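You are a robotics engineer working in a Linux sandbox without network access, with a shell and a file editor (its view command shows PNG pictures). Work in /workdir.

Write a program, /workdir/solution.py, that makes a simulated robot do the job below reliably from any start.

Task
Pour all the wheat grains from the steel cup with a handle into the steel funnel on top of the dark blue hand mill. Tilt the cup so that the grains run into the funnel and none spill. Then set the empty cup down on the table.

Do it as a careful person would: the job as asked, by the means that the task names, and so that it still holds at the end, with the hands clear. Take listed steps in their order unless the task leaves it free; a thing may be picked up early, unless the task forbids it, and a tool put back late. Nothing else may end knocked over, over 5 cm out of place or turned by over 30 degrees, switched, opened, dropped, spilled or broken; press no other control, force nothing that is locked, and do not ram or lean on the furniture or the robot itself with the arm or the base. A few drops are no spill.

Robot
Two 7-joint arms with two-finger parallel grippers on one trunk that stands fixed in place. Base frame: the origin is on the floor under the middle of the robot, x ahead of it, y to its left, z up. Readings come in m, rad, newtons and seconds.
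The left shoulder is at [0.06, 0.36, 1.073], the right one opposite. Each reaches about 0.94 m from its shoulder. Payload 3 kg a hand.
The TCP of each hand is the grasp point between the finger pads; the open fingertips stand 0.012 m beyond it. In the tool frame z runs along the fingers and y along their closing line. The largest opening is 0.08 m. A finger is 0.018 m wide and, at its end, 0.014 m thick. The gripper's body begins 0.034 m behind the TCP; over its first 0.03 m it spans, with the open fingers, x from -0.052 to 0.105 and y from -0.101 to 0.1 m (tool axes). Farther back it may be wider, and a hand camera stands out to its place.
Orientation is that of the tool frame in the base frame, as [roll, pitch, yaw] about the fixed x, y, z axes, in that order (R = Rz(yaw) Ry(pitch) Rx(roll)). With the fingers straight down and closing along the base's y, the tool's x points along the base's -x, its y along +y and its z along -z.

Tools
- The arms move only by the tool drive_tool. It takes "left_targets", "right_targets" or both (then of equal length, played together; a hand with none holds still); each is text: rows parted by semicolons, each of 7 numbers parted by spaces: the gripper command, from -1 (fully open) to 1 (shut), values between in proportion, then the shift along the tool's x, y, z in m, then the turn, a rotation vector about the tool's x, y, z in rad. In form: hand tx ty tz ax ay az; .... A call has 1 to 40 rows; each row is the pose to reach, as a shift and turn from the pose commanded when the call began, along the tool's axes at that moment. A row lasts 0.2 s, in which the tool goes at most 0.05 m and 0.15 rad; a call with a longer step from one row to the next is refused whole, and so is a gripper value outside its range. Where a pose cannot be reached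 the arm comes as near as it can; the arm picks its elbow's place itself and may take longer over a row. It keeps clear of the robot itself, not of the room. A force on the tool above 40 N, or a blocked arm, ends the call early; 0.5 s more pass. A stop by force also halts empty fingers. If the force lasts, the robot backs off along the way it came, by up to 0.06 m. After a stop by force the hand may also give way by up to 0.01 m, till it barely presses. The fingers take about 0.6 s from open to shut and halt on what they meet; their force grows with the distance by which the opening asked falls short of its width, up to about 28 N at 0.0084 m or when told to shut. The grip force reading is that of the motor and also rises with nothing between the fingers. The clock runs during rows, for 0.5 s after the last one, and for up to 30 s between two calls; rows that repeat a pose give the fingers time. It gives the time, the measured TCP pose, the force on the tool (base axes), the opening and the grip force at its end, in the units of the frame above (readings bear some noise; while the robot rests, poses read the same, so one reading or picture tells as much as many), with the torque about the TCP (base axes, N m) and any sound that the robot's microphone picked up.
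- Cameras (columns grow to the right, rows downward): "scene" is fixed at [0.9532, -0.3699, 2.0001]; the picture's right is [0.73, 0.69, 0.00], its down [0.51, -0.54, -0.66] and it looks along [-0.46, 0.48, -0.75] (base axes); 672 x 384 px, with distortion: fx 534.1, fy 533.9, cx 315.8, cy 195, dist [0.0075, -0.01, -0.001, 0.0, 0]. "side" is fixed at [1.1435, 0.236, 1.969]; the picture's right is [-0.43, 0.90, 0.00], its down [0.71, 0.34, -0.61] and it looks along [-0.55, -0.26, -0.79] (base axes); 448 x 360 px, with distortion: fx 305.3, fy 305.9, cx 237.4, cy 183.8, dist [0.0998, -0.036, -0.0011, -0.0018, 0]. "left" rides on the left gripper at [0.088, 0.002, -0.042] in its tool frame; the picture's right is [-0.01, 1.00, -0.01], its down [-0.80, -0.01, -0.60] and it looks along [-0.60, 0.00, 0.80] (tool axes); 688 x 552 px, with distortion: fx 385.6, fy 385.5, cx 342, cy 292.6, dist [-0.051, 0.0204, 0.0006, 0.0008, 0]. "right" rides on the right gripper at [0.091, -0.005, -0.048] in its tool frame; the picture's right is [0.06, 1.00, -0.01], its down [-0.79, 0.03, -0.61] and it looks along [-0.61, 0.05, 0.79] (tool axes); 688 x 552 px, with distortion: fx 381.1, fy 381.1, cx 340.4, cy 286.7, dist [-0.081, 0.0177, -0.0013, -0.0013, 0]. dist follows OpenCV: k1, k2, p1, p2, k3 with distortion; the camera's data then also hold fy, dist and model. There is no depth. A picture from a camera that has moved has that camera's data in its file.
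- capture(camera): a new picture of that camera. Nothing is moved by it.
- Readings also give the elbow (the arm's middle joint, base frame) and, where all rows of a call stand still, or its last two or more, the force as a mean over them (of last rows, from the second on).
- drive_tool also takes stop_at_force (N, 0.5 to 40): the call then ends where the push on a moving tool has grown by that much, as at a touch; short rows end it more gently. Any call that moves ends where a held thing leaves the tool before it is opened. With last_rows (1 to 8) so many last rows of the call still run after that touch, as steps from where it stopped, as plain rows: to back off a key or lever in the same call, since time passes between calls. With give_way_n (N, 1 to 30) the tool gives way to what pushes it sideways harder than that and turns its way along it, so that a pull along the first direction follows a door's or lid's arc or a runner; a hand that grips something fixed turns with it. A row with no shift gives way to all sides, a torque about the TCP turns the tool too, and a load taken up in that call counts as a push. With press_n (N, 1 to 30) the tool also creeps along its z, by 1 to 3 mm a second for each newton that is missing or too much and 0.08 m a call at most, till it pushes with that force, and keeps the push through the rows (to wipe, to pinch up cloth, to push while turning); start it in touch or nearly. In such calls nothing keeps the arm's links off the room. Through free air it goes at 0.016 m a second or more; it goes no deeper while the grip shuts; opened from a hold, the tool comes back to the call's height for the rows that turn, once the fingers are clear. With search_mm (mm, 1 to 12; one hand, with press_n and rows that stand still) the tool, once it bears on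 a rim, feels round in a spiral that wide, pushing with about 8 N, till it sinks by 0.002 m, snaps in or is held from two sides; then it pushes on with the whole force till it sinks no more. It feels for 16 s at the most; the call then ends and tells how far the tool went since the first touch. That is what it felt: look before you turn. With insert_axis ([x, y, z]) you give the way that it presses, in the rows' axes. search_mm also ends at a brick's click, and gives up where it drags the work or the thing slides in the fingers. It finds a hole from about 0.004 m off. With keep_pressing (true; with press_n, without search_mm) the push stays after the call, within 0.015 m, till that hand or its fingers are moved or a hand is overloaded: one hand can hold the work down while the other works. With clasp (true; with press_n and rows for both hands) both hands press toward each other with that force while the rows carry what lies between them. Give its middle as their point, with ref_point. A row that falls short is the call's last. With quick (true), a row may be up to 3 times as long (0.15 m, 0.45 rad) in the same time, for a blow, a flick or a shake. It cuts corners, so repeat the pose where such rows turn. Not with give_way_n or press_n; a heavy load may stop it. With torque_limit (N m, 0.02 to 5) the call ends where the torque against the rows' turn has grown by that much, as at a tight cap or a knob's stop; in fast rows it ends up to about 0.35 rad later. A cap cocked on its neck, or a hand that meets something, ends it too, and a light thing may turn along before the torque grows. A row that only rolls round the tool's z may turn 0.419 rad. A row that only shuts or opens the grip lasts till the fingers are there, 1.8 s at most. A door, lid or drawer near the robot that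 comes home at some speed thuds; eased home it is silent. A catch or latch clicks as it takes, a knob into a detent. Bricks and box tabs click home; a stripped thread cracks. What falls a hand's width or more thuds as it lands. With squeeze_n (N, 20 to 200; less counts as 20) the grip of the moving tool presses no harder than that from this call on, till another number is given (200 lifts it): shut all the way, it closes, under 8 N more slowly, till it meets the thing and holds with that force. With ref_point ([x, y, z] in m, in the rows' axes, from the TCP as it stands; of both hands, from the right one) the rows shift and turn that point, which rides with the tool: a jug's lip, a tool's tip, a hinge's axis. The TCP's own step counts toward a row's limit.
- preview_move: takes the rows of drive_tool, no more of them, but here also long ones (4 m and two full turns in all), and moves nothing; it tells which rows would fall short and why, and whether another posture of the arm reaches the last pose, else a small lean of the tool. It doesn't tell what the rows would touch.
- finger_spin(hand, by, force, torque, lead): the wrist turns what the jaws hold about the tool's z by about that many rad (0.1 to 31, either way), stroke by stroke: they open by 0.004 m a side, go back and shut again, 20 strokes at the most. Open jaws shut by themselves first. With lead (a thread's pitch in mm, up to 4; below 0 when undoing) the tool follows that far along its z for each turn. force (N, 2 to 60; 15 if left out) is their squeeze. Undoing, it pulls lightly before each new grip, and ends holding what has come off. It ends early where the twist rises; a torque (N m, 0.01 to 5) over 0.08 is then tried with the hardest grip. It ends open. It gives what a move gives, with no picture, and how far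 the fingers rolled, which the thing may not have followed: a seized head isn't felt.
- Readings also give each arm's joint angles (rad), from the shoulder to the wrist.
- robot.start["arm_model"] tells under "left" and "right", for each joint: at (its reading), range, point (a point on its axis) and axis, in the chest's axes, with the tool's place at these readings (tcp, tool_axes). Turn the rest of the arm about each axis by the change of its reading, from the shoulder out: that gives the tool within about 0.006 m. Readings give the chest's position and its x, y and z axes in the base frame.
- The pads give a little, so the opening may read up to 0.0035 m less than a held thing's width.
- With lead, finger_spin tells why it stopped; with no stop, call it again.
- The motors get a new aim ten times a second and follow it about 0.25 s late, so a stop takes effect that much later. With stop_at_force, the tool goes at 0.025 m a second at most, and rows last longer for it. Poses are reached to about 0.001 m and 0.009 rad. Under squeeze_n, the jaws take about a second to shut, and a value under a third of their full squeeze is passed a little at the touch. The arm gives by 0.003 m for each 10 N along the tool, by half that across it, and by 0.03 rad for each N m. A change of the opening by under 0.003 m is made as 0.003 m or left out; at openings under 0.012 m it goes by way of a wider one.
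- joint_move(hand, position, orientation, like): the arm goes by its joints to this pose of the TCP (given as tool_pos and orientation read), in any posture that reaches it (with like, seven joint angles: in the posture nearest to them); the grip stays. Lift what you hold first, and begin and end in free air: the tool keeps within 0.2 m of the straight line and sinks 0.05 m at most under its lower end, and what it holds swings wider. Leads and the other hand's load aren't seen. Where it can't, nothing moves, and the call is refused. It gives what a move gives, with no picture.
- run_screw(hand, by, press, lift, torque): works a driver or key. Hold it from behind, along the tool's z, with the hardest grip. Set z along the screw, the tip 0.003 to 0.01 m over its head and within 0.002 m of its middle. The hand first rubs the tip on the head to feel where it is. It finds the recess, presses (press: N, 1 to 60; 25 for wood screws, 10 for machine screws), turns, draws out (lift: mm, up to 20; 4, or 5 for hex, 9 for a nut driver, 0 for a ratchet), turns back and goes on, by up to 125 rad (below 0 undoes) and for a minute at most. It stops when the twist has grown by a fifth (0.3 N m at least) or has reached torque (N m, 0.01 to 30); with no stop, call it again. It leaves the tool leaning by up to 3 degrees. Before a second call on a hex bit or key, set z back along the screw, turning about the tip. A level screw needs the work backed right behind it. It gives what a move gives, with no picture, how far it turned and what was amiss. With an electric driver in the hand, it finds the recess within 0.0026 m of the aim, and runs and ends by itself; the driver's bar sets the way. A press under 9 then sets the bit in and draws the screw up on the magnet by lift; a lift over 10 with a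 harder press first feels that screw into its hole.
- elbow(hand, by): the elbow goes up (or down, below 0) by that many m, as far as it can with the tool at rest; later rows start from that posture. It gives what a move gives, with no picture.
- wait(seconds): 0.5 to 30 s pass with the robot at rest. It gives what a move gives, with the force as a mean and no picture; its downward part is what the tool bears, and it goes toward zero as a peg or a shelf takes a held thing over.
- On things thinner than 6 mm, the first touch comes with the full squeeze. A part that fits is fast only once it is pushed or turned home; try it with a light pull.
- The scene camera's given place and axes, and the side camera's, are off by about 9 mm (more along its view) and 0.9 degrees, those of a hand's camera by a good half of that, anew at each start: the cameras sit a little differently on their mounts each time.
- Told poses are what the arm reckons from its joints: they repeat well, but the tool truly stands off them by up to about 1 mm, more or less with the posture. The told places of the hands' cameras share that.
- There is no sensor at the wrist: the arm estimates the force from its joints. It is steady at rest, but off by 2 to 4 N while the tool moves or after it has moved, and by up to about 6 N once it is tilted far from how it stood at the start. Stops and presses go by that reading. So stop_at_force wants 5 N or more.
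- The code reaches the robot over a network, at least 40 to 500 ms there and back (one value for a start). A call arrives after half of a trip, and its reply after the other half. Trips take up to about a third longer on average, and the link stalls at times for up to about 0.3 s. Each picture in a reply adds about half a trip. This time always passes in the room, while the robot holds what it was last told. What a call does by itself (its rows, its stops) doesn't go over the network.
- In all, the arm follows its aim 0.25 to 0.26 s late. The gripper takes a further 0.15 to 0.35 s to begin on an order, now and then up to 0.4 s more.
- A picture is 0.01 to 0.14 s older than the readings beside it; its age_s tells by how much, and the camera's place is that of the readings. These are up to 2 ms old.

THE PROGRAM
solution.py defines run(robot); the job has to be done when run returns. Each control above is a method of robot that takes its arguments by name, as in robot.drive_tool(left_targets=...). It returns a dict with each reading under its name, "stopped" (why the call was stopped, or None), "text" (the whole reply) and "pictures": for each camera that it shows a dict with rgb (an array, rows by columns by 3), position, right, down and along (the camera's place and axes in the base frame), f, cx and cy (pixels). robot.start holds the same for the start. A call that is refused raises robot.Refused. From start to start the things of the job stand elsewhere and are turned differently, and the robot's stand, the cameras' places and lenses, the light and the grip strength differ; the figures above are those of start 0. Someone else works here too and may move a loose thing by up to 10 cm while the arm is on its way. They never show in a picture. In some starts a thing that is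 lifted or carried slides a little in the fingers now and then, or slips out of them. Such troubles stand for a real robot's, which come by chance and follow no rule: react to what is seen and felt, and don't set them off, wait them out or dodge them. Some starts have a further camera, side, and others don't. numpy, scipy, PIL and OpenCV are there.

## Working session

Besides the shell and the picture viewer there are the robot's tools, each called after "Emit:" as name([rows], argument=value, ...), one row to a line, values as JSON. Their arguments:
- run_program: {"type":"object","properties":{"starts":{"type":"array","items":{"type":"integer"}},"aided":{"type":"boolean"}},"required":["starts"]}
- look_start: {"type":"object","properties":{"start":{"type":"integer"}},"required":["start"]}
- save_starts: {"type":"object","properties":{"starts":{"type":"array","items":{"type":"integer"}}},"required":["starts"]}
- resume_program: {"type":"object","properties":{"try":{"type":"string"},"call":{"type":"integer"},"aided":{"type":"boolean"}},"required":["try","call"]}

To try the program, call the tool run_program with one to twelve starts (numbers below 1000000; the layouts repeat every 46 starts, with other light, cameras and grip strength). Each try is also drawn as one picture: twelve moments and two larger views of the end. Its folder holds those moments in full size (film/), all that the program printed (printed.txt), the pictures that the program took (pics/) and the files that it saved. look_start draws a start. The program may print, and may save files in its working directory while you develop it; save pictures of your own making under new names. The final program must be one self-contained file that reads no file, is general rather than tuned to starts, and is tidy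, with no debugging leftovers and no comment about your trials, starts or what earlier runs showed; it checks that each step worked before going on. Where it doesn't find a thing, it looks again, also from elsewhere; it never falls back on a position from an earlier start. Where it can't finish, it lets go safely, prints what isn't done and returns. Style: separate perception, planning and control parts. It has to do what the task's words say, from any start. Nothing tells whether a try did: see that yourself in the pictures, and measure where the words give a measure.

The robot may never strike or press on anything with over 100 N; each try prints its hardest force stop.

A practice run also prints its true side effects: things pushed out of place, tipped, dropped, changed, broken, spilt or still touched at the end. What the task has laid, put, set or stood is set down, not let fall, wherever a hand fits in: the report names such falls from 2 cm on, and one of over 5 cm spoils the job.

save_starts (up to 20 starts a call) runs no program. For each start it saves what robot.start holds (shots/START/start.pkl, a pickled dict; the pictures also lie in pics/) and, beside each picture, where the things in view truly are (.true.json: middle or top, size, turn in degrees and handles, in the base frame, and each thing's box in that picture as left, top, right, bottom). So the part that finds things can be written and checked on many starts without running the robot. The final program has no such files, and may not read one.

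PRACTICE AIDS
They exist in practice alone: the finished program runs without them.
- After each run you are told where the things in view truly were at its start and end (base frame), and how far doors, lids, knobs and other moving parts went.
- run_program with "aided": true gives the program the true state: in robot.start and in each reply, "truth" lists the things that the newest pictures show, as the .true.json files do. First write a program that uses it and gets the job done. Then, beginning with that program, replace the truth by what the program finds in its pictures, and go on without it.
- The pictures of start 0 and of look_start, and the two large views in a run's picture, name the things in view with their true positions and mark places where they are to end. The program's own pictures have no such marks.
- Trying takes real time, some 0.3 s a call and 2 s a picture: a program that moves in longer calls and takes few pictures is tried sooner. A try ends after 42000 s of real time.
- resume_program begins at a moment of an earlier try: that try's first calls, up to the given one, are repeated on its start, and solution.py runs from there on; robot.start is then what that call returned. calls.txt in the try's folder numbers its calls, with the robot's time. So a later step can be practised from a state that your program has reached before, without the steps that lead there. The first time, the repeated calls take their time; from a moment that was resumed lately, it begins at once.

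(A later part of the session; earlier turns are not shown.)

```bash
cd /workdir && ls && wc -l src/* && cat src/a_head.py src/b_perception.py
```

```text
__pycache__
dev
pics
runs
shots
solution.py
src
start0
viz
  120 src/a_head.py
  244 src/b_perception.py
  375 src/c_plan.py
  303 src/d_control.py
 1042 total
"""Pour the wheat from the steel cup into the funnel of the hand mill and set the cup down.

The cup is wider than the jaws open, so it is pinched by its wall, on the side away from
the lip that the grains run over. Where no arm reaches both cup and funnel, one hand first
stands the cup on a bare spot from which it can be poured.

Poses are 4 x 4 matrices in the base frame. The frames of cup and funnel lie in the middle
of their rims, with z along the axis and out of the mouth.
"""
from dataclasses import dataclass, replace
from itertools import chain, islice, product

import cv2
import numpy as np
from numpy.linalg import inv, norm
from scipy import ndimage
from scipy.optimize import least_squares
from scipy.spatial.transform import Rotation

DEG = np.pi / 180
UP = np.array([0.0, 0.0, 1.0])
HANDS = ("left", "right")

# Shapes of the things, in metres.
CUP_RADIUS = 0.0395
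CUP_INNER_RADIUS = 0.0364
CUP_FOOT_RADIUS = 0.033
CUP_HEIGHT = 0.085
CUP_TAPER = 5 * DEG
HANDLE_LINE = np.array([[0.045, -0.010], [0.060, -0.011], [0.075, -0.012], [0.081, -0.024],
                        [0.081, -0.038], [0.080, -0.053], [0.060, -0.060]])  # radius, height
HANDLE_ROD = 0.006
FUNNEL_RADIUS = 0.075
FUNNEL_NECK = np.array([0.022, -0.092])  # radius, height
MILL_HEIGHT = 0.364
WORKTOP = 0.86  # usual height of a work table: where the search for the mill begins
MILL_PARTS = {  # capsules (end, end, radius) in the funnel's frame, x away from the crank
    "column": ((0.0, 0, -0.10), (0.0, 0, -0.34), 0.032),
    "barrel": ((-0.04, 0, -0.154), (0.06, 0, -0.154), 0.04),
    "burr": ((0.07, 0, -0.154), (0.08, 0, -0.154), 0.056),
    "chute": ((0.08, 0, -0.205), (0.11, 0, -0.225), 0.025),
    "crank": ((-0.083, 0, -0.154), (-0.083, 0, -0.288), 0.018),
    "crank grip": ((-0.10, 0, -0.288), (-0.165, 0, -0.288), 0.018),
}


class Trouble(Exception):
    """A step did not work out."""


# --------------------------------------------------------------------------------------
# Geometry
# --------------------------------------------------------------------------------------

def frame(axes, origin=(0, 0, 0)):
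    pose = np.eye(4)
    pose[:3, :3], pose[:3, 3] = axes, origin
    return pose


def shift(x, y, z):
    return frame(np.eye(3), (x, y, z))


def turn(axis, angle):
    return frame(Rotation.from_euler(axis, angle).as_matrix())


def place(pose, points):
    """Points given in a pose's frame, in the frame that the pose is given in."""
    return np.asarray(points) @ np.swapaxes(pose[..., :3, :3], -1, -2) + pose[..., None, :3, 3]


def unit(vectors):
    return vectors / norm(vectors, axis=-1, keepdims=True)


def wrap(angle):
    return (angle + np.pi) % (2 * np.pi) - np.pi


def bearing(vector):
    return np.arctan2(vector[1], vector[0])


def tilt_of(pose):
    return np.arccos(np.clip(pose[2, 2], -1, 1))


def upright(pose):
    return shift(*pose[:3, 3]) @ turn("z", bearing(pose[:3, 0]))


def spokes(count):
    """Unit vectors spread evenly round the z axis."""
    angles = np.arange(count) * 2 * np.pi / count
    return np.stack([np.cos(angles), np.sin(angles), 0 * angles], -1)


def lattice(xs, ys, zs):
    return np.stack(np.meshgrid(xs, ys, zs, indexing="ij"), -1)


def cube(reach, count):
    steps = np.linspace(-reach, reach, count)
    return lattice(steps, steps, steps).reshape(-1, 3)


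def apart(a, b):
    """Distance and angle between two poses."""
    return norm(a[:3, 3] - b[:3, 3]), Rotation.from_matrix(a[:3, :3].T @ b[:3, :3]).magnitude()


def between(a, b, count):
    """So many poses on the straight way from a to b, without a."""
    spin = Rotation.from_matrix(a[:3, :3].T @ b[:3, :3]).as_rotvec()
    return [frame(a[:3, :3] @ Rotation.from_rotvec(spin * s).as_matrix(),
                  a[:3, 3] + s * (b[:3, 3] - a[:3, 3])) for s in np.arange(1, count + 1) / count]


# --------------------------------------------------------------------------------------
# Perception
# --------------------------------------------------------------------------------------

def camera_pose(picture):
    axes = np.transpose([picture[name] for name in ("right", "down", "along")])
    return frame(Rotation.from_matrix(axes).as_matrix(), picture["position"])


def tool_pose(reading, name):
    return frame(Rotation.from_euler("xyz", reading[f"{name}_orientation"]).as_matrix(),
                 reading[f"{name}_tool_pos"])


class View:
    """A picture that is read at points in space."""

    def __init__(self, picture, pose=None):
        self.rgb = picture["rgb"].astype(np.float32)
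        self.pose = camera_pose(picture) if pose is None else pose
        self.eye = self.pose[:3, 3]
        self.focal = np.array([picture["f"], picture.get("fy", picture["f"])])
        self.middle = np.array([picture["cx"], picture["cy"]])
        self.distortion = picture.get("dist", np.zeros(5))
        self.hidden = np.zeros(self.rgb.shape[:2], np.uint8)

    def pixels(self, points):
        local = place(inv(self.pose), points)
        x, y = np.moveaxis(local[..., :2] / local[..., 2:].clip(1e-4), -1, 0)
        k1, k2, p1, p2, k3 = self.distortion
        square = x * x + y * y
        near = square < 2
        gain = np.polyval([k3, k2, k1, 1], square.clip(0, 2))
        bent = [x * gain + near * (2 * p1 * x * y + p2 * (square + 2 * x * x)),
                y * gain + near * (2 * p2 * x * y + p1 * (square + 2 * y * y))]
        return (np.stack(bent, -1) * self.focal + self.middle).clip(-1e4, 1e4).astype(np.float32)

    def pixel_size(self, point):
        return norm(point - self.eye) / self.focal[0]

    def hide(self, corners):
        """Leave out what lies behind the convex body with these corners."""
        cv2.fillConvexPoly(self.hidden, cv2.convexHull(self.pixels(corners).astype(np.int32)), 1)

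    def read(self, points, blur=0.0):
        """The logarithms of red, green and blue at the points; NaN where they aren't seen."""
        sigma = max(0.8, blur / self.pixel_size(points.reshape(-1, 3).mean(0)))
        tones = np.log(cv2.GaussianBlur(self.rgb, (0, 0), sigma) + 10)
        tones[self.hidden > 0] = np.nan
        pixels = self.pixels(points).reshape(-1, points.shape[-2], 2)
        return cv2.remap(tones, pixels, None, cv2.INTER_LINEAR, borderValue=[np.nan] * 3).reshape(points.shape)


class HandCamera:
    """A hand's camera, whose place is corrected by where it sees the finger pads."""

    def __init__(self, start, name):
        picture = start["pictures"][name]
        told = inv(tool_pose(start, name)) @ camera_pose(picture)
        view, inner = View(picture, told), start[f"{name}_finger_gap"] / 2
        backs = np.array([[0.007, side * (inner + 0.0103), z]
                          for side in (-1, 1) for z in np.linspace(-0.0055, 0.011, 12)])
        tips = np.array([[0.007, side * (inner + y), 0.0112]
                         for side in (-1, 1) for y in np.linspace(0.003, 0.013, 6)])
        outward = np.sign(backs) * [0, 1, 0]
        error = np.zeros(3)
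        for reach, count, step in ((0.021, 29, 0.0012), (0.002, 17, 0.0004)):
            errors = error + cube(reach, count)[:, None]
            across = view.read(errors + backs + step * outward) - view.read(errors + backs - step * outward)
            along = view.read(errors + tips + step * UP) - view.read(errors + tips - step * UP)
            merit = across.min(2).clip(-1, 1).mean(1) + 0.5 * np.abs(along).max(2).clip(0, 0.7).mean(1)
            error = errors[np.nan_to_num(merit).argmax(), 0]
        self.told = told
        self.mount = shift(*-error) @ told if np.nanmax(merit) > 0.5 else told

    def view(self, picture, gap=None):
        """A picture of this camera; given the gap between the fingers, these are left out."""
        tool = camera_pose(picture) @ inv(self.told)
        view = View(picture, tool @ self.mount)
        for side in () if gap is None else (-1, 1):
            outline = [(-0.002, 0.014), (0.018, 0.014), (0.04, -0.035), (-0.002, -0.035)]
            view.hide(place(tool, [[x, side * (gap / 2 + y), z] for x in (-0.011, 0.011) for y, z in outline]))
        return view


def blueness(tones):
    return tones[..., 2] - tones[..., 0]


def locate_mill(views):
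    """Roughly where the funnel is: over the dark blue column that the views agree on."""
    tops = lattice(np.arange(0.3, 1.1, 0.012), np.arange(-0.8, 0.8, 0.012), [WORKTOP + MILL_HEIGHT])
    columns = tops - np.linspace(0.12, 0.36, 13)[:, None] * UP
    votes = []
    for view in views:
        tones = view.read(columns, blur=0.006)
        blue = (4 * (blueness(tones) + 0.1)).clip(0, 1) * (tones[..., 0] < np.log(110))
        votes.append(np.where(np.isnan(blue), 0.3, blue).mean(-1))
    merit = ndimage.gaussian_filter(np.mean(votes, 0), 1)
    return tops.reshape(-1, 3)[merit.argmax()] if merit.max() > 0.45 else None


def mill_pose(views, top):
    """The funnel's frame, turned so that the crank's grip lies on a dark bar."""
    poses = np.array([shift(*top) @ turn("z", yaw) for yaw in np.arange(360) * DEG])
    bar = np.linspace(*MILL_PARTS["crank grip"][:2], 8)
    merit = 0
    for view in views:
        on, left, right = (view.read(place(poses, bar + [0, y, 0]), blur=0.004)[..., 1] for y in (0, 0.025, -0.025))
        merit = merit + np.nan_to_num(np.minimum(left, right) - on).clip(0, 1).sum(1)
    return poses[ndimage.gaussian_filter1d(merit, 2, mode="wrap").argmax()]


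def ring_merit(tone, inner, outer):
    """For each cell of a top view: how surely the tone rises between two radii round it, up to 1."""
    first, second = (np.array([np.roll(tone, -np.rint(spoke * radius).astype(int), (0, 1))
                               for spoke in spokes(24)[:, :2]]) for radius in (inner, outer))
    return np.tanh(np.nan_to_num(second - first) / 0.3).mean(0)


def locate_cups(views, table):
    """Roughly where the views show a dark round mouth of the cup's size, best first."""
    cell = 0.003
    plane = lattice(np.arange(0.2, 1.15, cell), np.arange(-0.9, 0.9, cell), [table + CUP_HEIGHT])[:, :, 0]
    merit = 0
    for view in views:
        light = view.read(plane, blur=0.002).mean(-1)
        rise = ring_merit(light, (CUP_RADIUS - 0.009) / cell, (CUP_RADIUS + 0.003) / cell)
        merit = merit + ndimage.maximum_filter(rise.clip(0) ** 3, 7)
    merit = ndimage.gaussian_filter(merit, 1.5)
    peaks = (merit == ndimage.maximum_filter(merit, 27)) & (merit > 0.4)
    return list(plane[peaks][np.argsort(-merit[peaks])][:2])


@dataclass
class Rim:
    """A round edge, across which a certain mix of red, green and blue rises outward."""
    radius: float
    mix: tuple

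    def find(self, view, near, reach):
        """The middle of this rim, lying level within reach of a point, or None."""
        cell = self.radius / 24
        span = np.arange(-reach - self.radius, reach + self.radius, cell)
        heights = np.arange(-0.04, 0.04, 0.04 * norm(near - view.eye))
        planes = np.moveaxis(near + lattice(span, span, heights), 2, 0)
        merit = np.array([ring_merit(tone, 22.5, 25) for tone in view.read(planes, blur=0.6 * cell) @ self.mix])
        guess = shift(*planes.reshape(-1, 3)[merit.argmax()])
        pose, arc, _ = self.fit(view, lambda offset: shift(*offset) @ guess, [0.1, 0.1, 0.1])
        return pose[:3, 3] if arc > 0.55 else None

    def trace(self, view, pose, reach):
        """Points on the clearest edge within reach of the rim, and the share of the rim in sight."""
        radii = self.radius + np.linspace(-reach, reach, 41)
        points = place(pose, spokes(120)[:, None] * radii[:, None])
        tone = view.read(points, blur=reach / 12) @ self.mix
        rise = np.nan_to_num(tone[:, 8:] - tone[:, :-8])
        in_sight = np.isfinite(tone).all(1)
        return points[np.arange(120), rise.argmax(1) + 4][in_sight & (rise.max(1) > 0.1)], in_sight.mean()

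    def fit(self, view, model, leeway):
        """Fit the pose model(unknowns) to the picture; leeway is how large each unknown may be.

        Also gives the share of the rim that lies on an edge, and the share that is in sight.
        """
        unknowns = np.zeros(len(leeway))
        tolerance = max(self.radius / 80, 0.6 * view.pixel_size(model(unknowns)[:3, 3]))

        def misses(trial, points):
            eye, *local = place(inv(model(trial)), [view.eye, *points])
            rays = np.reshape(local, (-1, 3)) - eye
            return (norm(eye[:2] - rays[:, :2] * eye[2] / rays[:, 2:], axis=1) - self.radius) / tolerance

        for reach in self.radius * np.array([0.12, 0.06, 0.05]):
            points, in_sight = self.trace(view, model(unknowns), reach)
            unknowns = least_squares(lambda trial: np.r_[misses(trial, points), trial / leeway],
                                     unknowns, loss="cauchy", x_scale=leeway).x
        return model(unknowns), np.sum(np.abs(misses(unknowns, points)) < 1.5) / 120, in_sight


CUP_RIM = Rim(CUP_INNER_RADIUS, (0, 0, 1))  # from the dark inside to the bright steel
FUNNEL_RIM = Rim(FUNNEL_RADIUS - 0.001, (1, 0, -1))  # from grey steel to reddish wood


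def cup_pose(view, middle):
    """The frame of the standing cup, turned to where a steel rod sticks out of it, or None."""
    poses = np.array([shift(*middle) @ turn("z", yaw) for yaw in np.arange(360) * DEG])
    rod = lattice(np.linspace(0.047, 0.078, 10), np.arange(-0.012, 0.0121, 0.002), [HANDLE_LINE[1, 1]])
    tones = view.read(place(poses, rod.reshape(-1, 3)), blur=0.0007).reshape(360, 10, 13, 3)
    grey = blueness(tones)
    greyer = grey[..., 4:9].mean(-1) - np.maximum(grey[..., :2].mean(-1), grey[..., -2:].mean(-1))
    glint = np.ptp(tones[..., 3:10, 0], axis=-1)
    merit = np.nan_to_num(greyer.clip(0, 0.6) + glint.clip(0, 0.8)).mean(1)
    return poses[merit.argmax()] if merit.max() > 0.45 else None


def cup_in_hand(view, tool, held):
    """The cup's pose in the tool's frame, where it may have slid from held; None if it isn't seen."""
    def slid(x, y, z, lean, swing):
        return shift(x, y, z) @ turn("yx", [swing, lean])

    guesses = np.array([slid(x, 0, z, 0, swing) @ held for x, z, swing in product(
        np.linspace(-0.014, 0.008, 12), np.linspace(-0.008, 0.02, 15), np.linspace(-24, 24, 17) * DEG)])
    inner, outer = (view.read(place(tool @ guesses, spokes(48) * (CUP_RIM.radius + step)), blur=0.001)[..., 2]
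                    for step in (-0.002, 0.0015))
    guess = guesses[np.tanh(np.nan_to_num(outer - inner) / 0.6).mean(1).argmax()]
    pose, arc, in_sight = CUP_RIM.fit(view, lambda unknowns: tool @ slid(*unknowns) @ guess,
                                      [0.01, 0.0005, 0.01, 2 * DEG, 10 * DEG])
    return inv(tool) @ pose if arc > max(0.2, 0.7 * in_sight) else None


def holds_grain(view, vessel):
    return vessel[2, 3] > 1.1


def table_edges(view, mill):
    """Long straight steps in the table's plane, square to the mill, as (outward direction, distance)."""
    distances = np.arange(0.1, 0.9, 0.004)
    lines = lattice(distances, np.arange(-0.8, 0.8, 0.02), [-MILL_HEIGHT])[:, :, 0]
    for quarter in range(4):
        frames = [mill @ turn("z", (90 * quarter + skew) * DEG) for skew in range(-7, 8)]
        tones = view.read(np.array([place(axes, lines) for axes in frames]))
        tones = ndimage.grey_closing(np.nan_to_num(tones), (1, 5, 1, 1)) + 0 * tones  # closes the seams
        step = np.tanh(np.nan_to_num(tones[:, 4:] - tones[:, :-4]) / 0.2)
        merit = np.abs(ndimage.uniform_filter1d(step, 31, 2, mode="constant")).max((2, 3))
        for skew, line in np.argwhere((merit > 0.72) & (merit == ndimage.maximum_filter(merit, (29, 21)))):
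            yield frames[skew][:2, 0], distances[line]


def bare_table(view, mill):
    """Points on the table top, and how far the plain, bare wood reaches round each."""
    cell = 0.004
    top = lattice(np.arange(0.2, 1.1, cell), np.arange(-0.8, 0.8, cell), [table_height(mill)])[:, :, 0]
    from_mill = top[..., :2] - mill[:2, 3]
    tones = ndimage.grey_closing(np.nan_to_num(view.read(top)), (5, 5, 1))
    tones = ndimage.grey_opening(tones, (5, 5, 1))
    plain = (ndimage.morphological_gradient(tones, (3, 3, 1)).max(-1) < 0.16) & (tones[..., 0] > 0)
    for outward, distance in table_edges(view, mill):
        plain &= from_mill @ outward < distance - 0.01
    wood = np.median(blueness(tones)[plain & (norm(from_mill, axis=-1) < 0.4)])
    plain &= np.abs(blueness(tones) - wood) < 0.35
    return top.reshape(-1, 3), cell * ndimage.distance_transform_edt(plain).ravel()
```

```bash
cd /workdir && cat src/c_plan.py
```

```text
# --------------------------------------------------------------------------------------
# Planning
# --------------------------------------------------------------------------------------

HOVER = 0.19  # the straight approach begins so far behind the grip
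STANDOFF = 0.07  # the hand looks at the cup from so far behind the grip
LIFT = 0.11  # the foot of a carried cup clears bowls and the like
BERTH = 0.04  # the hand keeps so far from the mill
POUR_BERTH = 0.016  # and so far while it pours
TILTS = np.array([0, 20, 35, 50, 65, 80, 95, 110, 125]) * DEG
SWING = 90 * DEG  # the cup turns so far about the vertical as it tilts, which spares the wrist
LIP_ANGLE = 135 * DEG  # round the rim, from the fingers to the lip
HAND_BALLS = np.array(  # x, y, z, radius in the tool's frame; the fingers come first
    [[0, 0, -0.012, 0.024]]
    + [[0, y, -0.052, 0.018] for y in np.linspace(-0.085, 0.085, 9)]
    + [[0, y, -0.080, 0.033] for y in np.linspace(-0.072, 0.072, 5)]
    + [[0.09, 0, -0.046, 0.024], [0.068, 0, -0.075, 0.015], [0.048, 0, -0.1, 0.015]]
    + [[-0.035, 0, -0.06, 0.025], [0, 0, -0.13, 0.065]]
    + [[0, 0, z, 0.052] for z in (-0.17, -0.21, -0.25)])


def funnel_distance(points):
    """Distance of points in the funnel's frame from the funnel, taken as solid."""
    out = np.hypot(points[..., 0], points[..., 1]) - FUNNEL_RADIUS
    height = points[..., 2]
    slope = unit(FUNNEL_NECK - [FUNNEL_RADIUS, 0])
    by_the_rim = (out > 0) & (out * slope[0] + height * slope[1] < 0)
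    return np.where(by_the_rim, np.hypot(out, height),
                    np.maximum(height, height * slope[0] - out * slope[1]))


def mill_distance(mill, points):
    local = place(inv(mill), points)
    distance = funnel_distance(local)
    for first, second, radius in MILL_PARTS.values():
        line, offset = np.subtract(second, first), local - first
        share = np.clip(offset @ line / (line @ line), 0, 1)
        distance = np.minimum(distance, norm(offset - share[..., None] * line, axis=-1) - radius)
    return distance


def table_height(mill):
    return mill[2, 3] - MILL_HEIGHT


@dataclass
class Grip:
    """A pinch on the cup's wall. The cup's frame has its x toward the handle."""
    tool: np.ndarray  # the tool's pose in the cup's frame
    side: int  # +1 where the fingers point anticlockwise round the rim, else -1

    @classmethod
    def at(cls, angle, side, pitch):
        """The pinch at this angle from the handle: fingers pitched down, as deep as the palm allows."""
        depth = 0.034 * np.sin(pitch) - 0.019 * np.cos(pitch) - 0.002
        wall = turn("z", angle) @ shift(CUP_INNER_RADIUS, -0.001 * side, 0) @ turn("y", CUP_TAPER)
        return cls(wall @ shift(0, 0, -depth) @ turn("yz", [-np.pi / 2 - pitch, -side * np.pi / 2]), side)

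    def firm(self):
        """Whether the middle of the pads lies below the rim."""
        return self.tool[2, 3] < 0

    def load(self):
        """Balls that cover the cup, in the tool's frame."""
        rim = np.c_[CUP_RADIUS * spokes(10), np.full(10, 0.003)]
        foot = np.c_[CUP_FOOT_RADIUS * spokes(10) - CUP_HEIGHT * UP, np.full(10, 0.002)]
        body = [[0, 0, -0.025, 0.038], [0, 0, -0.05, 0.036]]
        handle = [[radius, 0, height, HANDLE_ROD + 0.003] for radius, height in HANDLE_LINE[1:]]
        balls = np.vstack([rim, foot, body, handle])
        return np.c_[place(inv(self.tool), balls[:, :3]), balls[:, 3]]

    def pouring(self, tilts):
        """Tool poses in the funnel's frame that pour along its x, and the heights of the lip.

        The lip comes in over the funnel while the tilt is still slight, and stays as low
        as cup and hand can go without touching the funnel.
        """
        lip = turn("z", bearing(self.tool[:3, 3]) + self.side * LIP_ANGLE) @ shift(CUP_RADIUS, 0, 0)
        aheads = np.interp(tilts, np.array([0, 35, 50, 65, 80, 125]) * DEG, [0.17, 0.13, 0.07, 0.015, -0.02, -0.014])
        swings = -self.side * np.interp(tilts, [0, 65 * DEG], [SWING, 0])
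        poses = np.array([shift(ahead, 0, 0) @ turn("yz", [tilt, swing]) @ inv(lip) @ self.tool
                          for ahead, tilt, swing in zip(aheads, tilts, swings)])
        balls = np.vstack([HAND_BALLS, self.load()])
        levels = np.arange(0.022, 0.16, 0.003)
        centres = place(poses, balls[:, :3])[:, None] + levels[:, None, None] * UP
        clear = (funnel_distance(centres) - balls[:, 3]).min(-1) > POUR_BERTH
        clear[:, -1] = True
        heights = np.maximum(levels[clear.argmax(1)], 0.02 + CUP_HEIGHT * np.cos(tilts))
        poses[:, 2, 3] += heights
        return poses, heights


def grips():
    """The pinches at which the pads lie flat on the wall, each with a cost.

    A pinch holds best when it is deep and the handle's weight doesn't twist it.
    """
    angle_costs = {54: 0.3, 90: 0.08, 126: 0.0, 162: 0.0, 198: 0.04, 234: 0.15, 270: 0.5}
    pitch_costs = {48: 0.45, 54: 0.12, 60: 0.04, 68: 0.0, 80: 0.05}
    for angle, side, pitch in product(angle_costs, (1, -1), pitch_costs):
        yield Grip.at(-side * angle * DEG, side, pitch * DEG), angle_costs[angle] + pitch_costs[pitch]


class Arm:
    """Kinematics of one arm. Its methods work on whole batches of postures."""

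    def __init__(self, start, name):
        model = start["arm_model"][name]
        chest = frame(np.transpose(start["chest axes"]), start["chest position"])
        self.name = name
        self.zero = np.array(model["at"])
        self.low, self.high = np.array(model["range"]).T
        self.low[3] = max(self.low[3], 0.5)  # the elbow is straight here
        self.points = place(chest, model["point"])
        self.axes = unit(np.array(model["axis"]) @ chest[:3, :3].T)
        self.cross = np.array([np.cross(np.eye(3), axis) for axis in self.axes])
        self.tool = chest @ frame(np.transpose(model["tool_axes"]), model["tcp"])
        self.shoulder = self.points[0]

    def forward(self, joints):
        """Tool poses, and a point on each joint's axis with that axis."""
        pose = np.tile(np.eye(4), (len(joints), 1, 1))
        points, axes = [], []
        for point, axis, cross, angle in zip(self.points, self.axes, self.cross, (joints - self.zero).T):
            points.append(pose[:, :3, :3] @ point + pose[:, :3, 3])
            axes.append(pose[:, :3, :3] @ axis)
            angle = angle[:, None, None]
            pose[:, :3, :3] @= np.eye(3) + np.sin(angle) * cross + (1 - np.cos(angle)) * (cross @ cross)
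            pose[:, :3, 3] = points[-1] - pose[:, :3, :3] @ point
        return pose @ self.tool, np.stack(points, 1), np.stack(axes, 1)

    def solve(self, goals, joints, steps=6):
        """Postures near the given ones that reach the goals, and by how much they miss."""
        middle, half = (self.low + self.high) / 2, (self.high - self.low) / 2
        for left in range(steps, -1, -1):
            tool, points, axes = self.forward(joints)
            spin = Rotation.from_matrix(goals[:, :3, :3] @ tool[:, :3, :3].transpose(0, 2, 1)).as_rotvec()
            error = np.c_[goals[:, :3, 3] - tool[:, :3, 3], 0.25 * spin][..., None]
            if left == 0:
                return joints, norm(error[..., 0], axis=1)
            rates = np.concatenate([np.cross(axes, tool[:, None, :3, 3] - points), 0.25 * axes], 2)
            jacobian = rates.transpose(0, 2, 1)
            off = ((joints - middle) / half)[..., None]
            relax = -(0.04 * off + 0.2 * off ** 7) * (left > 2)
            push = np.linalg.solve(jacobian @ rates + 2e-4 * np.eye(6), error - jacobian @ relax)
            step = (rates @ push + relax)[..., 0]
            step /= np.maximum(1, np.abs(step).max(1, keepdims=True) / 0.4)
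            joints = np.clip(joints + step, self.low, self.high)

    def slack(self, joints):
        return np.minimum(joints - self.low, self.high - joints).min(-1)

    def postures(self, goals):
        """For each goal, the elbow-up posture that stays farthest from the joints' ends."""
        found = [self.solve(goals, np.tile([0, 0.3, 0, 1.8, 0, 1.0, roll], (len(goals), 1)), 25)
                 for roll in (-2.6, -0.8, 1.0)]
        best = np.argmax([self.slack(joints) - 100 * miss for joints, miss in found], 0)
        return np.array([joints for joints, _ in found])[best, np.arange(len(goals))]

    def room(self, joints, mill, loads=None):
        """The least gap between the mill or the table's clutter and the arm with its load."""
        tool, points, axes = self.forward(joints)
        elbow, wrist = points[:, 3], points[:, 5]
        links = np.stack([elbow + s * (wrist - elbow) for s in (0, 0.3, 0.55, 0.8, 1)]
                         + [wrist + s * axes[:, 5] for s in (-0.06, 0.06)], 1)
        hand = place(tool, HAND_BALLS[:, :3])
        table = table_height(mill)
        gaps = [mill_distance(mill, links) - 0.085, links[..., 2] - table - 0.11,
                mill_distance(mill, hand) - HAND_BALLS[:, 3], hand[:, 1:, 2] - HAND_BALLS[1:, 3] - table - 0.02]
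        if loads is not None:
            gaps.append(mill_distance(mill, place(tool, loads[..., :3])) - loads[..., 3])
        return np.concatenate(gaps, 1).min(1)

    def follow(self, paths, joints, mill, loads=None, berth=BERTH):
        """Try paths of tool poses: the last postures, and each path's ease, from 0 to 1.

        Ease is 1 far from the joints' ends and with the whole berth kept from obstacles.
        It is below 0 for a path that can't be driven.
        """
        paths = np.asarray(paths)
        joints = np.broadcast_to(joints, (len(paths), 7)).copy()
        ease = np.ones(len(paths))
        for goals in paths.transpose(1, 0, 2, 3):
            live = np.flatnonzero(ease > 0)
            if not len(live):
                break
            joints[live], miss = self.solve(goals[live], joints[live])
            room = self.room(joints[live], mill, None if loads is None else loads[live])
            now = np.minimum((self.slack(joints[live]) - 0.05) / 0.4, (room / berth - 0.35) / 0.65)
            ease[live] = np.where(miss < 0.003, np.minimum(ease[live], now), -1)
        return joints, ease


def carry(start, end, long_way=False, bulge=0.0, count=10):
    """Tool poses that take an upright cup from one pose to another, turning it about the vertical.

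    The way bows out to its left by bulge, and keeps high for as long as it can.
    """
    spin = bearing((end[:3, :3] @ start[:3, :3].T)[:, 0])
    spin -= long_way * np.copysign(2 * np.pi, spin)
    way = end[:3, 3] - start[:3, 3]
    aside = np.cross(UP, way) / max(norm(way[:2]), 1e-6)
    poses = between(start, frame(turn("z", -spin)[:3, :3] @ end[:3, :3], end[:3, 3]), count)
    for pose, share in zip(poses, np.arange(1, count + 1) / count):
        pose[:3, :3] = turn("z", spin * share)[:3, :3] @ pose[:3, :3]
        pose[:3, 3] += (4 * bulge * aside + abs(way[2]) * UP) * share * (1 - share)
    return poses


@dataclass
class Pick:
    """One way to take the cup, and what is then done with it."""
    arm: Arm
    grip: Grip
    cost: float
    ease: float
    ready: np.ndarray  # posture where the approach begins
    lifted: np.ndarray  # posture after the lift
    way: np.ndarray = None  # tool poses that carry the cup on from there
    funnel: np.ndarray = None  # the funnel's frame turned along the pour, if the cup is poured
    spot: np.ndarray = None  # where the cup is stood, if it is only moved

    def worth(self):
        return self.ease - self.cost


def best_of(options):
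    return max((pick for pick in options if pick and pick.ease > 0), key=Pick.worth, default=None)


def pick_path(cup, grip):
    """Approach, grip and lift."""
    hold = cup @ grip.tool
    return ([hold @ shift(0, 0, -back) for back in (HOVER, STANDOFF, 0)]
            + between(hold, shift(0, 0, LIFT) @ hold, 2))


def picks(arm, cup, mill):
    """The ways in which this arm can take and lift the cup, best first."""
    options = list(grips())
    paths = np.array([pick_path(cup, grip) for grip, _ in options])
    ready = arm.postures(paths[:, 0])
    lifted, ease = arm.follow(paths, ready, mill)
    found = [Pick(arm, *options[i], ease[i], ready[i], lifted[i]) for i in np.flatnonzero(ease > 0)]
    return sorted(found, key=Pick.worth, reverse=True)


def carried_on(options, sequels, mill, berth):
    """One arm's picks, each with the best way to where its sequel of tool poses begins."""
    if not options:
        return []
    arm, styles = options[0].arm, {(False, 0.0): 0.0, (True, 0.0): 0.1, (False, 0.1): 0.1, (False, -0.1): 0.1}
    lifted = np.array([pick.lifted for pick in options])
    ways = np.array([carry(start, sequel[0], *style)
                     for start, sequel in zip(arm.forward(lifted)[0], sequels) for style in styles])
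    loads = np.repeat([pick.grip.load() for pick in options], len(styles), 0)
    joints, ease = arm.follow(ways, np.repeat(lifted, len(styles), 0), mill, loads, berth=0.025)
    best = (ease.reshape(-1, len(styles)) - list(styles.values())).argmax(1) + len(styles) * np.arange(len(options))
    ease = np.minimum(ease[best], arm.follow(sequels, joints[best], mill, berth=berth)[1])
    effort = 0.03 * norm(joints[best] - lifted, axis=1)
    return [replace(pick, way=ways[best[i]], ease=min(pick.ease, ease[i]), cost=pick.cost + effort[i])
            for i, pick in enumerate(options)]


def pours(options, mill):
    """One arm's picks, each carried on to the few pours that come easiest to its grip."""
    if not options:
        return []
    arm = options[0].arm
    frames = np.array([mill @ turn("z", heading) for heading in np.arange(0, 360, 12) * DEG])
    paths = np.array([frames[:, None] @ pick.grip.pouring(TILTS)[0] for pick in options])
    flat = np.concatenate(paths)
    ease = arm.follow(flat, arm.postures(flat[:, 0]), mill, berth=POUR_BERTH)[1].reshape(len(options), -1)
    amid = ease + 0.1 * ndimage.gaussian_filter1d(ease.clip(0), 1.5, mode="wrap")
    chosen = [(i, j, rank) for i in range(len(options))
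              for rank, j in enumerate(np.argsort(-amid[i])[:4]) if ease[i, j] > 0]
    return carried_on([replace(options[i], funnel=frames[j], cost=options[i].cost + 0.02 * rank)
                       for i, j, rank in chosen], [paths[i, j] for i, j, _ in chosen], mill, POUR_BERTH)


def moves(options, spots, mill):
    """For each spot that can be reached, the best of one arm's picks that stands the cup there."""
    pairs = [replace(pick, spot=spot) for spot in spots for pick in options]
    pairs = carried_on(pairs, [pick_path(pick.spot, pick.grip)[::-1] for pick in pairs], mill, BERTH)
    return list(filter(None, (best_of(pick for pick in pairs if pick.spot is spot) for spot in spots)))


def plan_pour(arm, cup, mill):
    """The best pick that leads straight on to a pour from a low lip, or None."""
    options = []
    for pick in picks(arm, cup, mill):
        drop = pick.grip.pouring(TILTS[-4:-1])[1].max()
        if drop < 0.055:
            options.append(replace(pick, cost=pick.cost + 20 * max(0, drop - 0.035)))
    return best_of(pours(sorted(options, key=Pick.worth, reverse=True)[:30], mill))


def free_spots(arms, cup, mill, table):
    """Lists of poses for the cup, one for each bare spot that the arms are likely to reach."""
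    points, margins = table
    reach = np.max([norm(points[:, :2] - arm.shoulder[:2], axis=1) for arm in arms], 0)
    crowding = (0.18 - mill_distance(mill, points + CUP_HEIGHT * UP)).clip(0)
    merit = margins.clip(0, 0.085) - 0.5 * (reach - 0.7).clip(0) - 0.6 * crowding
    beyond_mill = place(inv(mill), points)[:, 1] * (inv(mill) @ cup)[1, 3] < 0
    usable = (margins > CUP_RADIUS + 0.015) & ~beyond_mill
    while usable.any():
        spot = points[usable][merit[usable].argmax()]
        usable &= norm(points - spot, axis=1) > 0.06
        poses = [shift(*spot + CUP_HEIGHT * UP) @ turn("z", yaw) for yaw in np.arange(12) * 150 * DEG]
        tips = [place(pose, [HANDLE_LINE[:, 0].max(), 0, -CUP_HEIGHT]) for pose in poses]
        yield [pose for pose, tip in zip(poses, tips) if margins[norm(points - tip, axis=1).argmin()] > 0.015]


def plan_relay(arms, pourer, cup, mill, table):
    """The best pick that stands the cup where the pourer easily pours it from, or None."""
    options = max((picks(arm, cup, mill)[:24] for arm in arms), key=lambda found: sum(pick.ease for pick in found))
    found = []
    for spots in islice(free_spots(arms, cup, mill, table), 5):
        for move in sorted(moves(options, spots, mill), key=lambda move: -round(move.worth(), 1)):
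            pour = plan_pour(pourer, move.spot, mill)
            if pour:
                found.append(replace(move, cost=move.cost / 2 + 1 - pour.worth()))
                if pour.worth() > 0.85 and move.ease > 0.8 * options[0].ease:
                    return found[-1]
    return best_of(found)


def plan(arms, pourer, cup, mill, table, relay_cost):
    """Pour from where the cup stands, unless moving it first makes things that much easier."""
    pour = plan_pour(pourer, cup, mill)
    if pour and pour.worth() > 0.9 - relay_cost:
        return pour
    relay = plan_relay(arms, pourer, cup, mill, table)
    return best_of([pour, relay and replace(relay, cost=relay.cost + relay_cost)])


def rest_posture(arm, glance=0.0):
    """High up before the shoulder, out of the other arm's way, with the table in view."""
    outward = np.sign(arm.shoulder[1])
    pose = shift(*arm.shoulder + [0.26, 0.09 * outward, 0.38]) @ turn("yz", [np.pi, (glance - 35 * DEG) * outward])
    return arm.solve(pose[None], arm.zero[None], 30)[0][0]


def viewpoints(arm, joints, mount, target, distance, mill):
    """Postures from which the hand's camera sees a point from above, each from another side."""
    sight = place(mount, [0, 0, distance])[0]
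    poses = np.array([shift(*target) @ turn("yz", [-np.pi / 2 - pitch, heading]) @ shift(*-sight)
                      for pitch in np.array([20, 35, 53, 71, 86]) * DEG for heading in np.arange(0, 360, 20) * DEG])
    postures, ease = arm.follow(poses[:, None], arm.postures(poses), mill, berth=0.08)
    eyes = (poses @ mount)[:, :3, 3]
    sightlines = target + np.linspace(0.3, 1, 8)[:, None] * (eyes - target)[:, None]
    usable = (ease > 0.2) & (mill_distance(mill, sightlines).min(1) > 0.04)
    merit = ease + 2 * unit(eyes - target)[:, 2] - 0.1 * norm(postures - joints, axis=1)
    while usable.any():
        best = np.where(usable, merit, -np.inf).argmax()
        usable &= norm(eyes - eyes[best], axis=1) > 0.06
        yield postures[best]


def routes(arm, start, goal, mill):
    """Ways between two postures that keep clear of mill and table, shortest first."""
    count = 400
    detours = np.linspace(0, 0.7, count)[:, None] * np.random.default_rng(0).normal(size=(count, 7))
    vias = np.clip((start + goal) / 2 + detours, arm.low + 0.1, arm.high - 0.1)
    ways = np.concatenate([np.linspace(start, vias, 10, False, axis=1), np.linspace(vias, goal, 11, axis=1)], 1)
    room = arm.room(ways.reshape(-1, 7), mill).reshape(count, -1)
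    height = arm.forward(ways.reshape(-1, 7))[0][:, 2, 3].reshape(count, -1) - table_height(mill)
    clear = ((room.min(1) > min(0.07, 0.8 * room[0, 0], 0.8 * room[0, -1]) - 0.002)
             & (height.min(1) > min(0.27, height[0, 0], height[0, -1]) - 0.02))
    for i in np.flatnonzero(clear):
        length = np.abs(np.diff(ways[i], axis=0)).sum(0).max()
        stride = 20 if i == 0 and length < 1 else 10 if length < 2 else 5
        yield ways[i, stride::stride]
```

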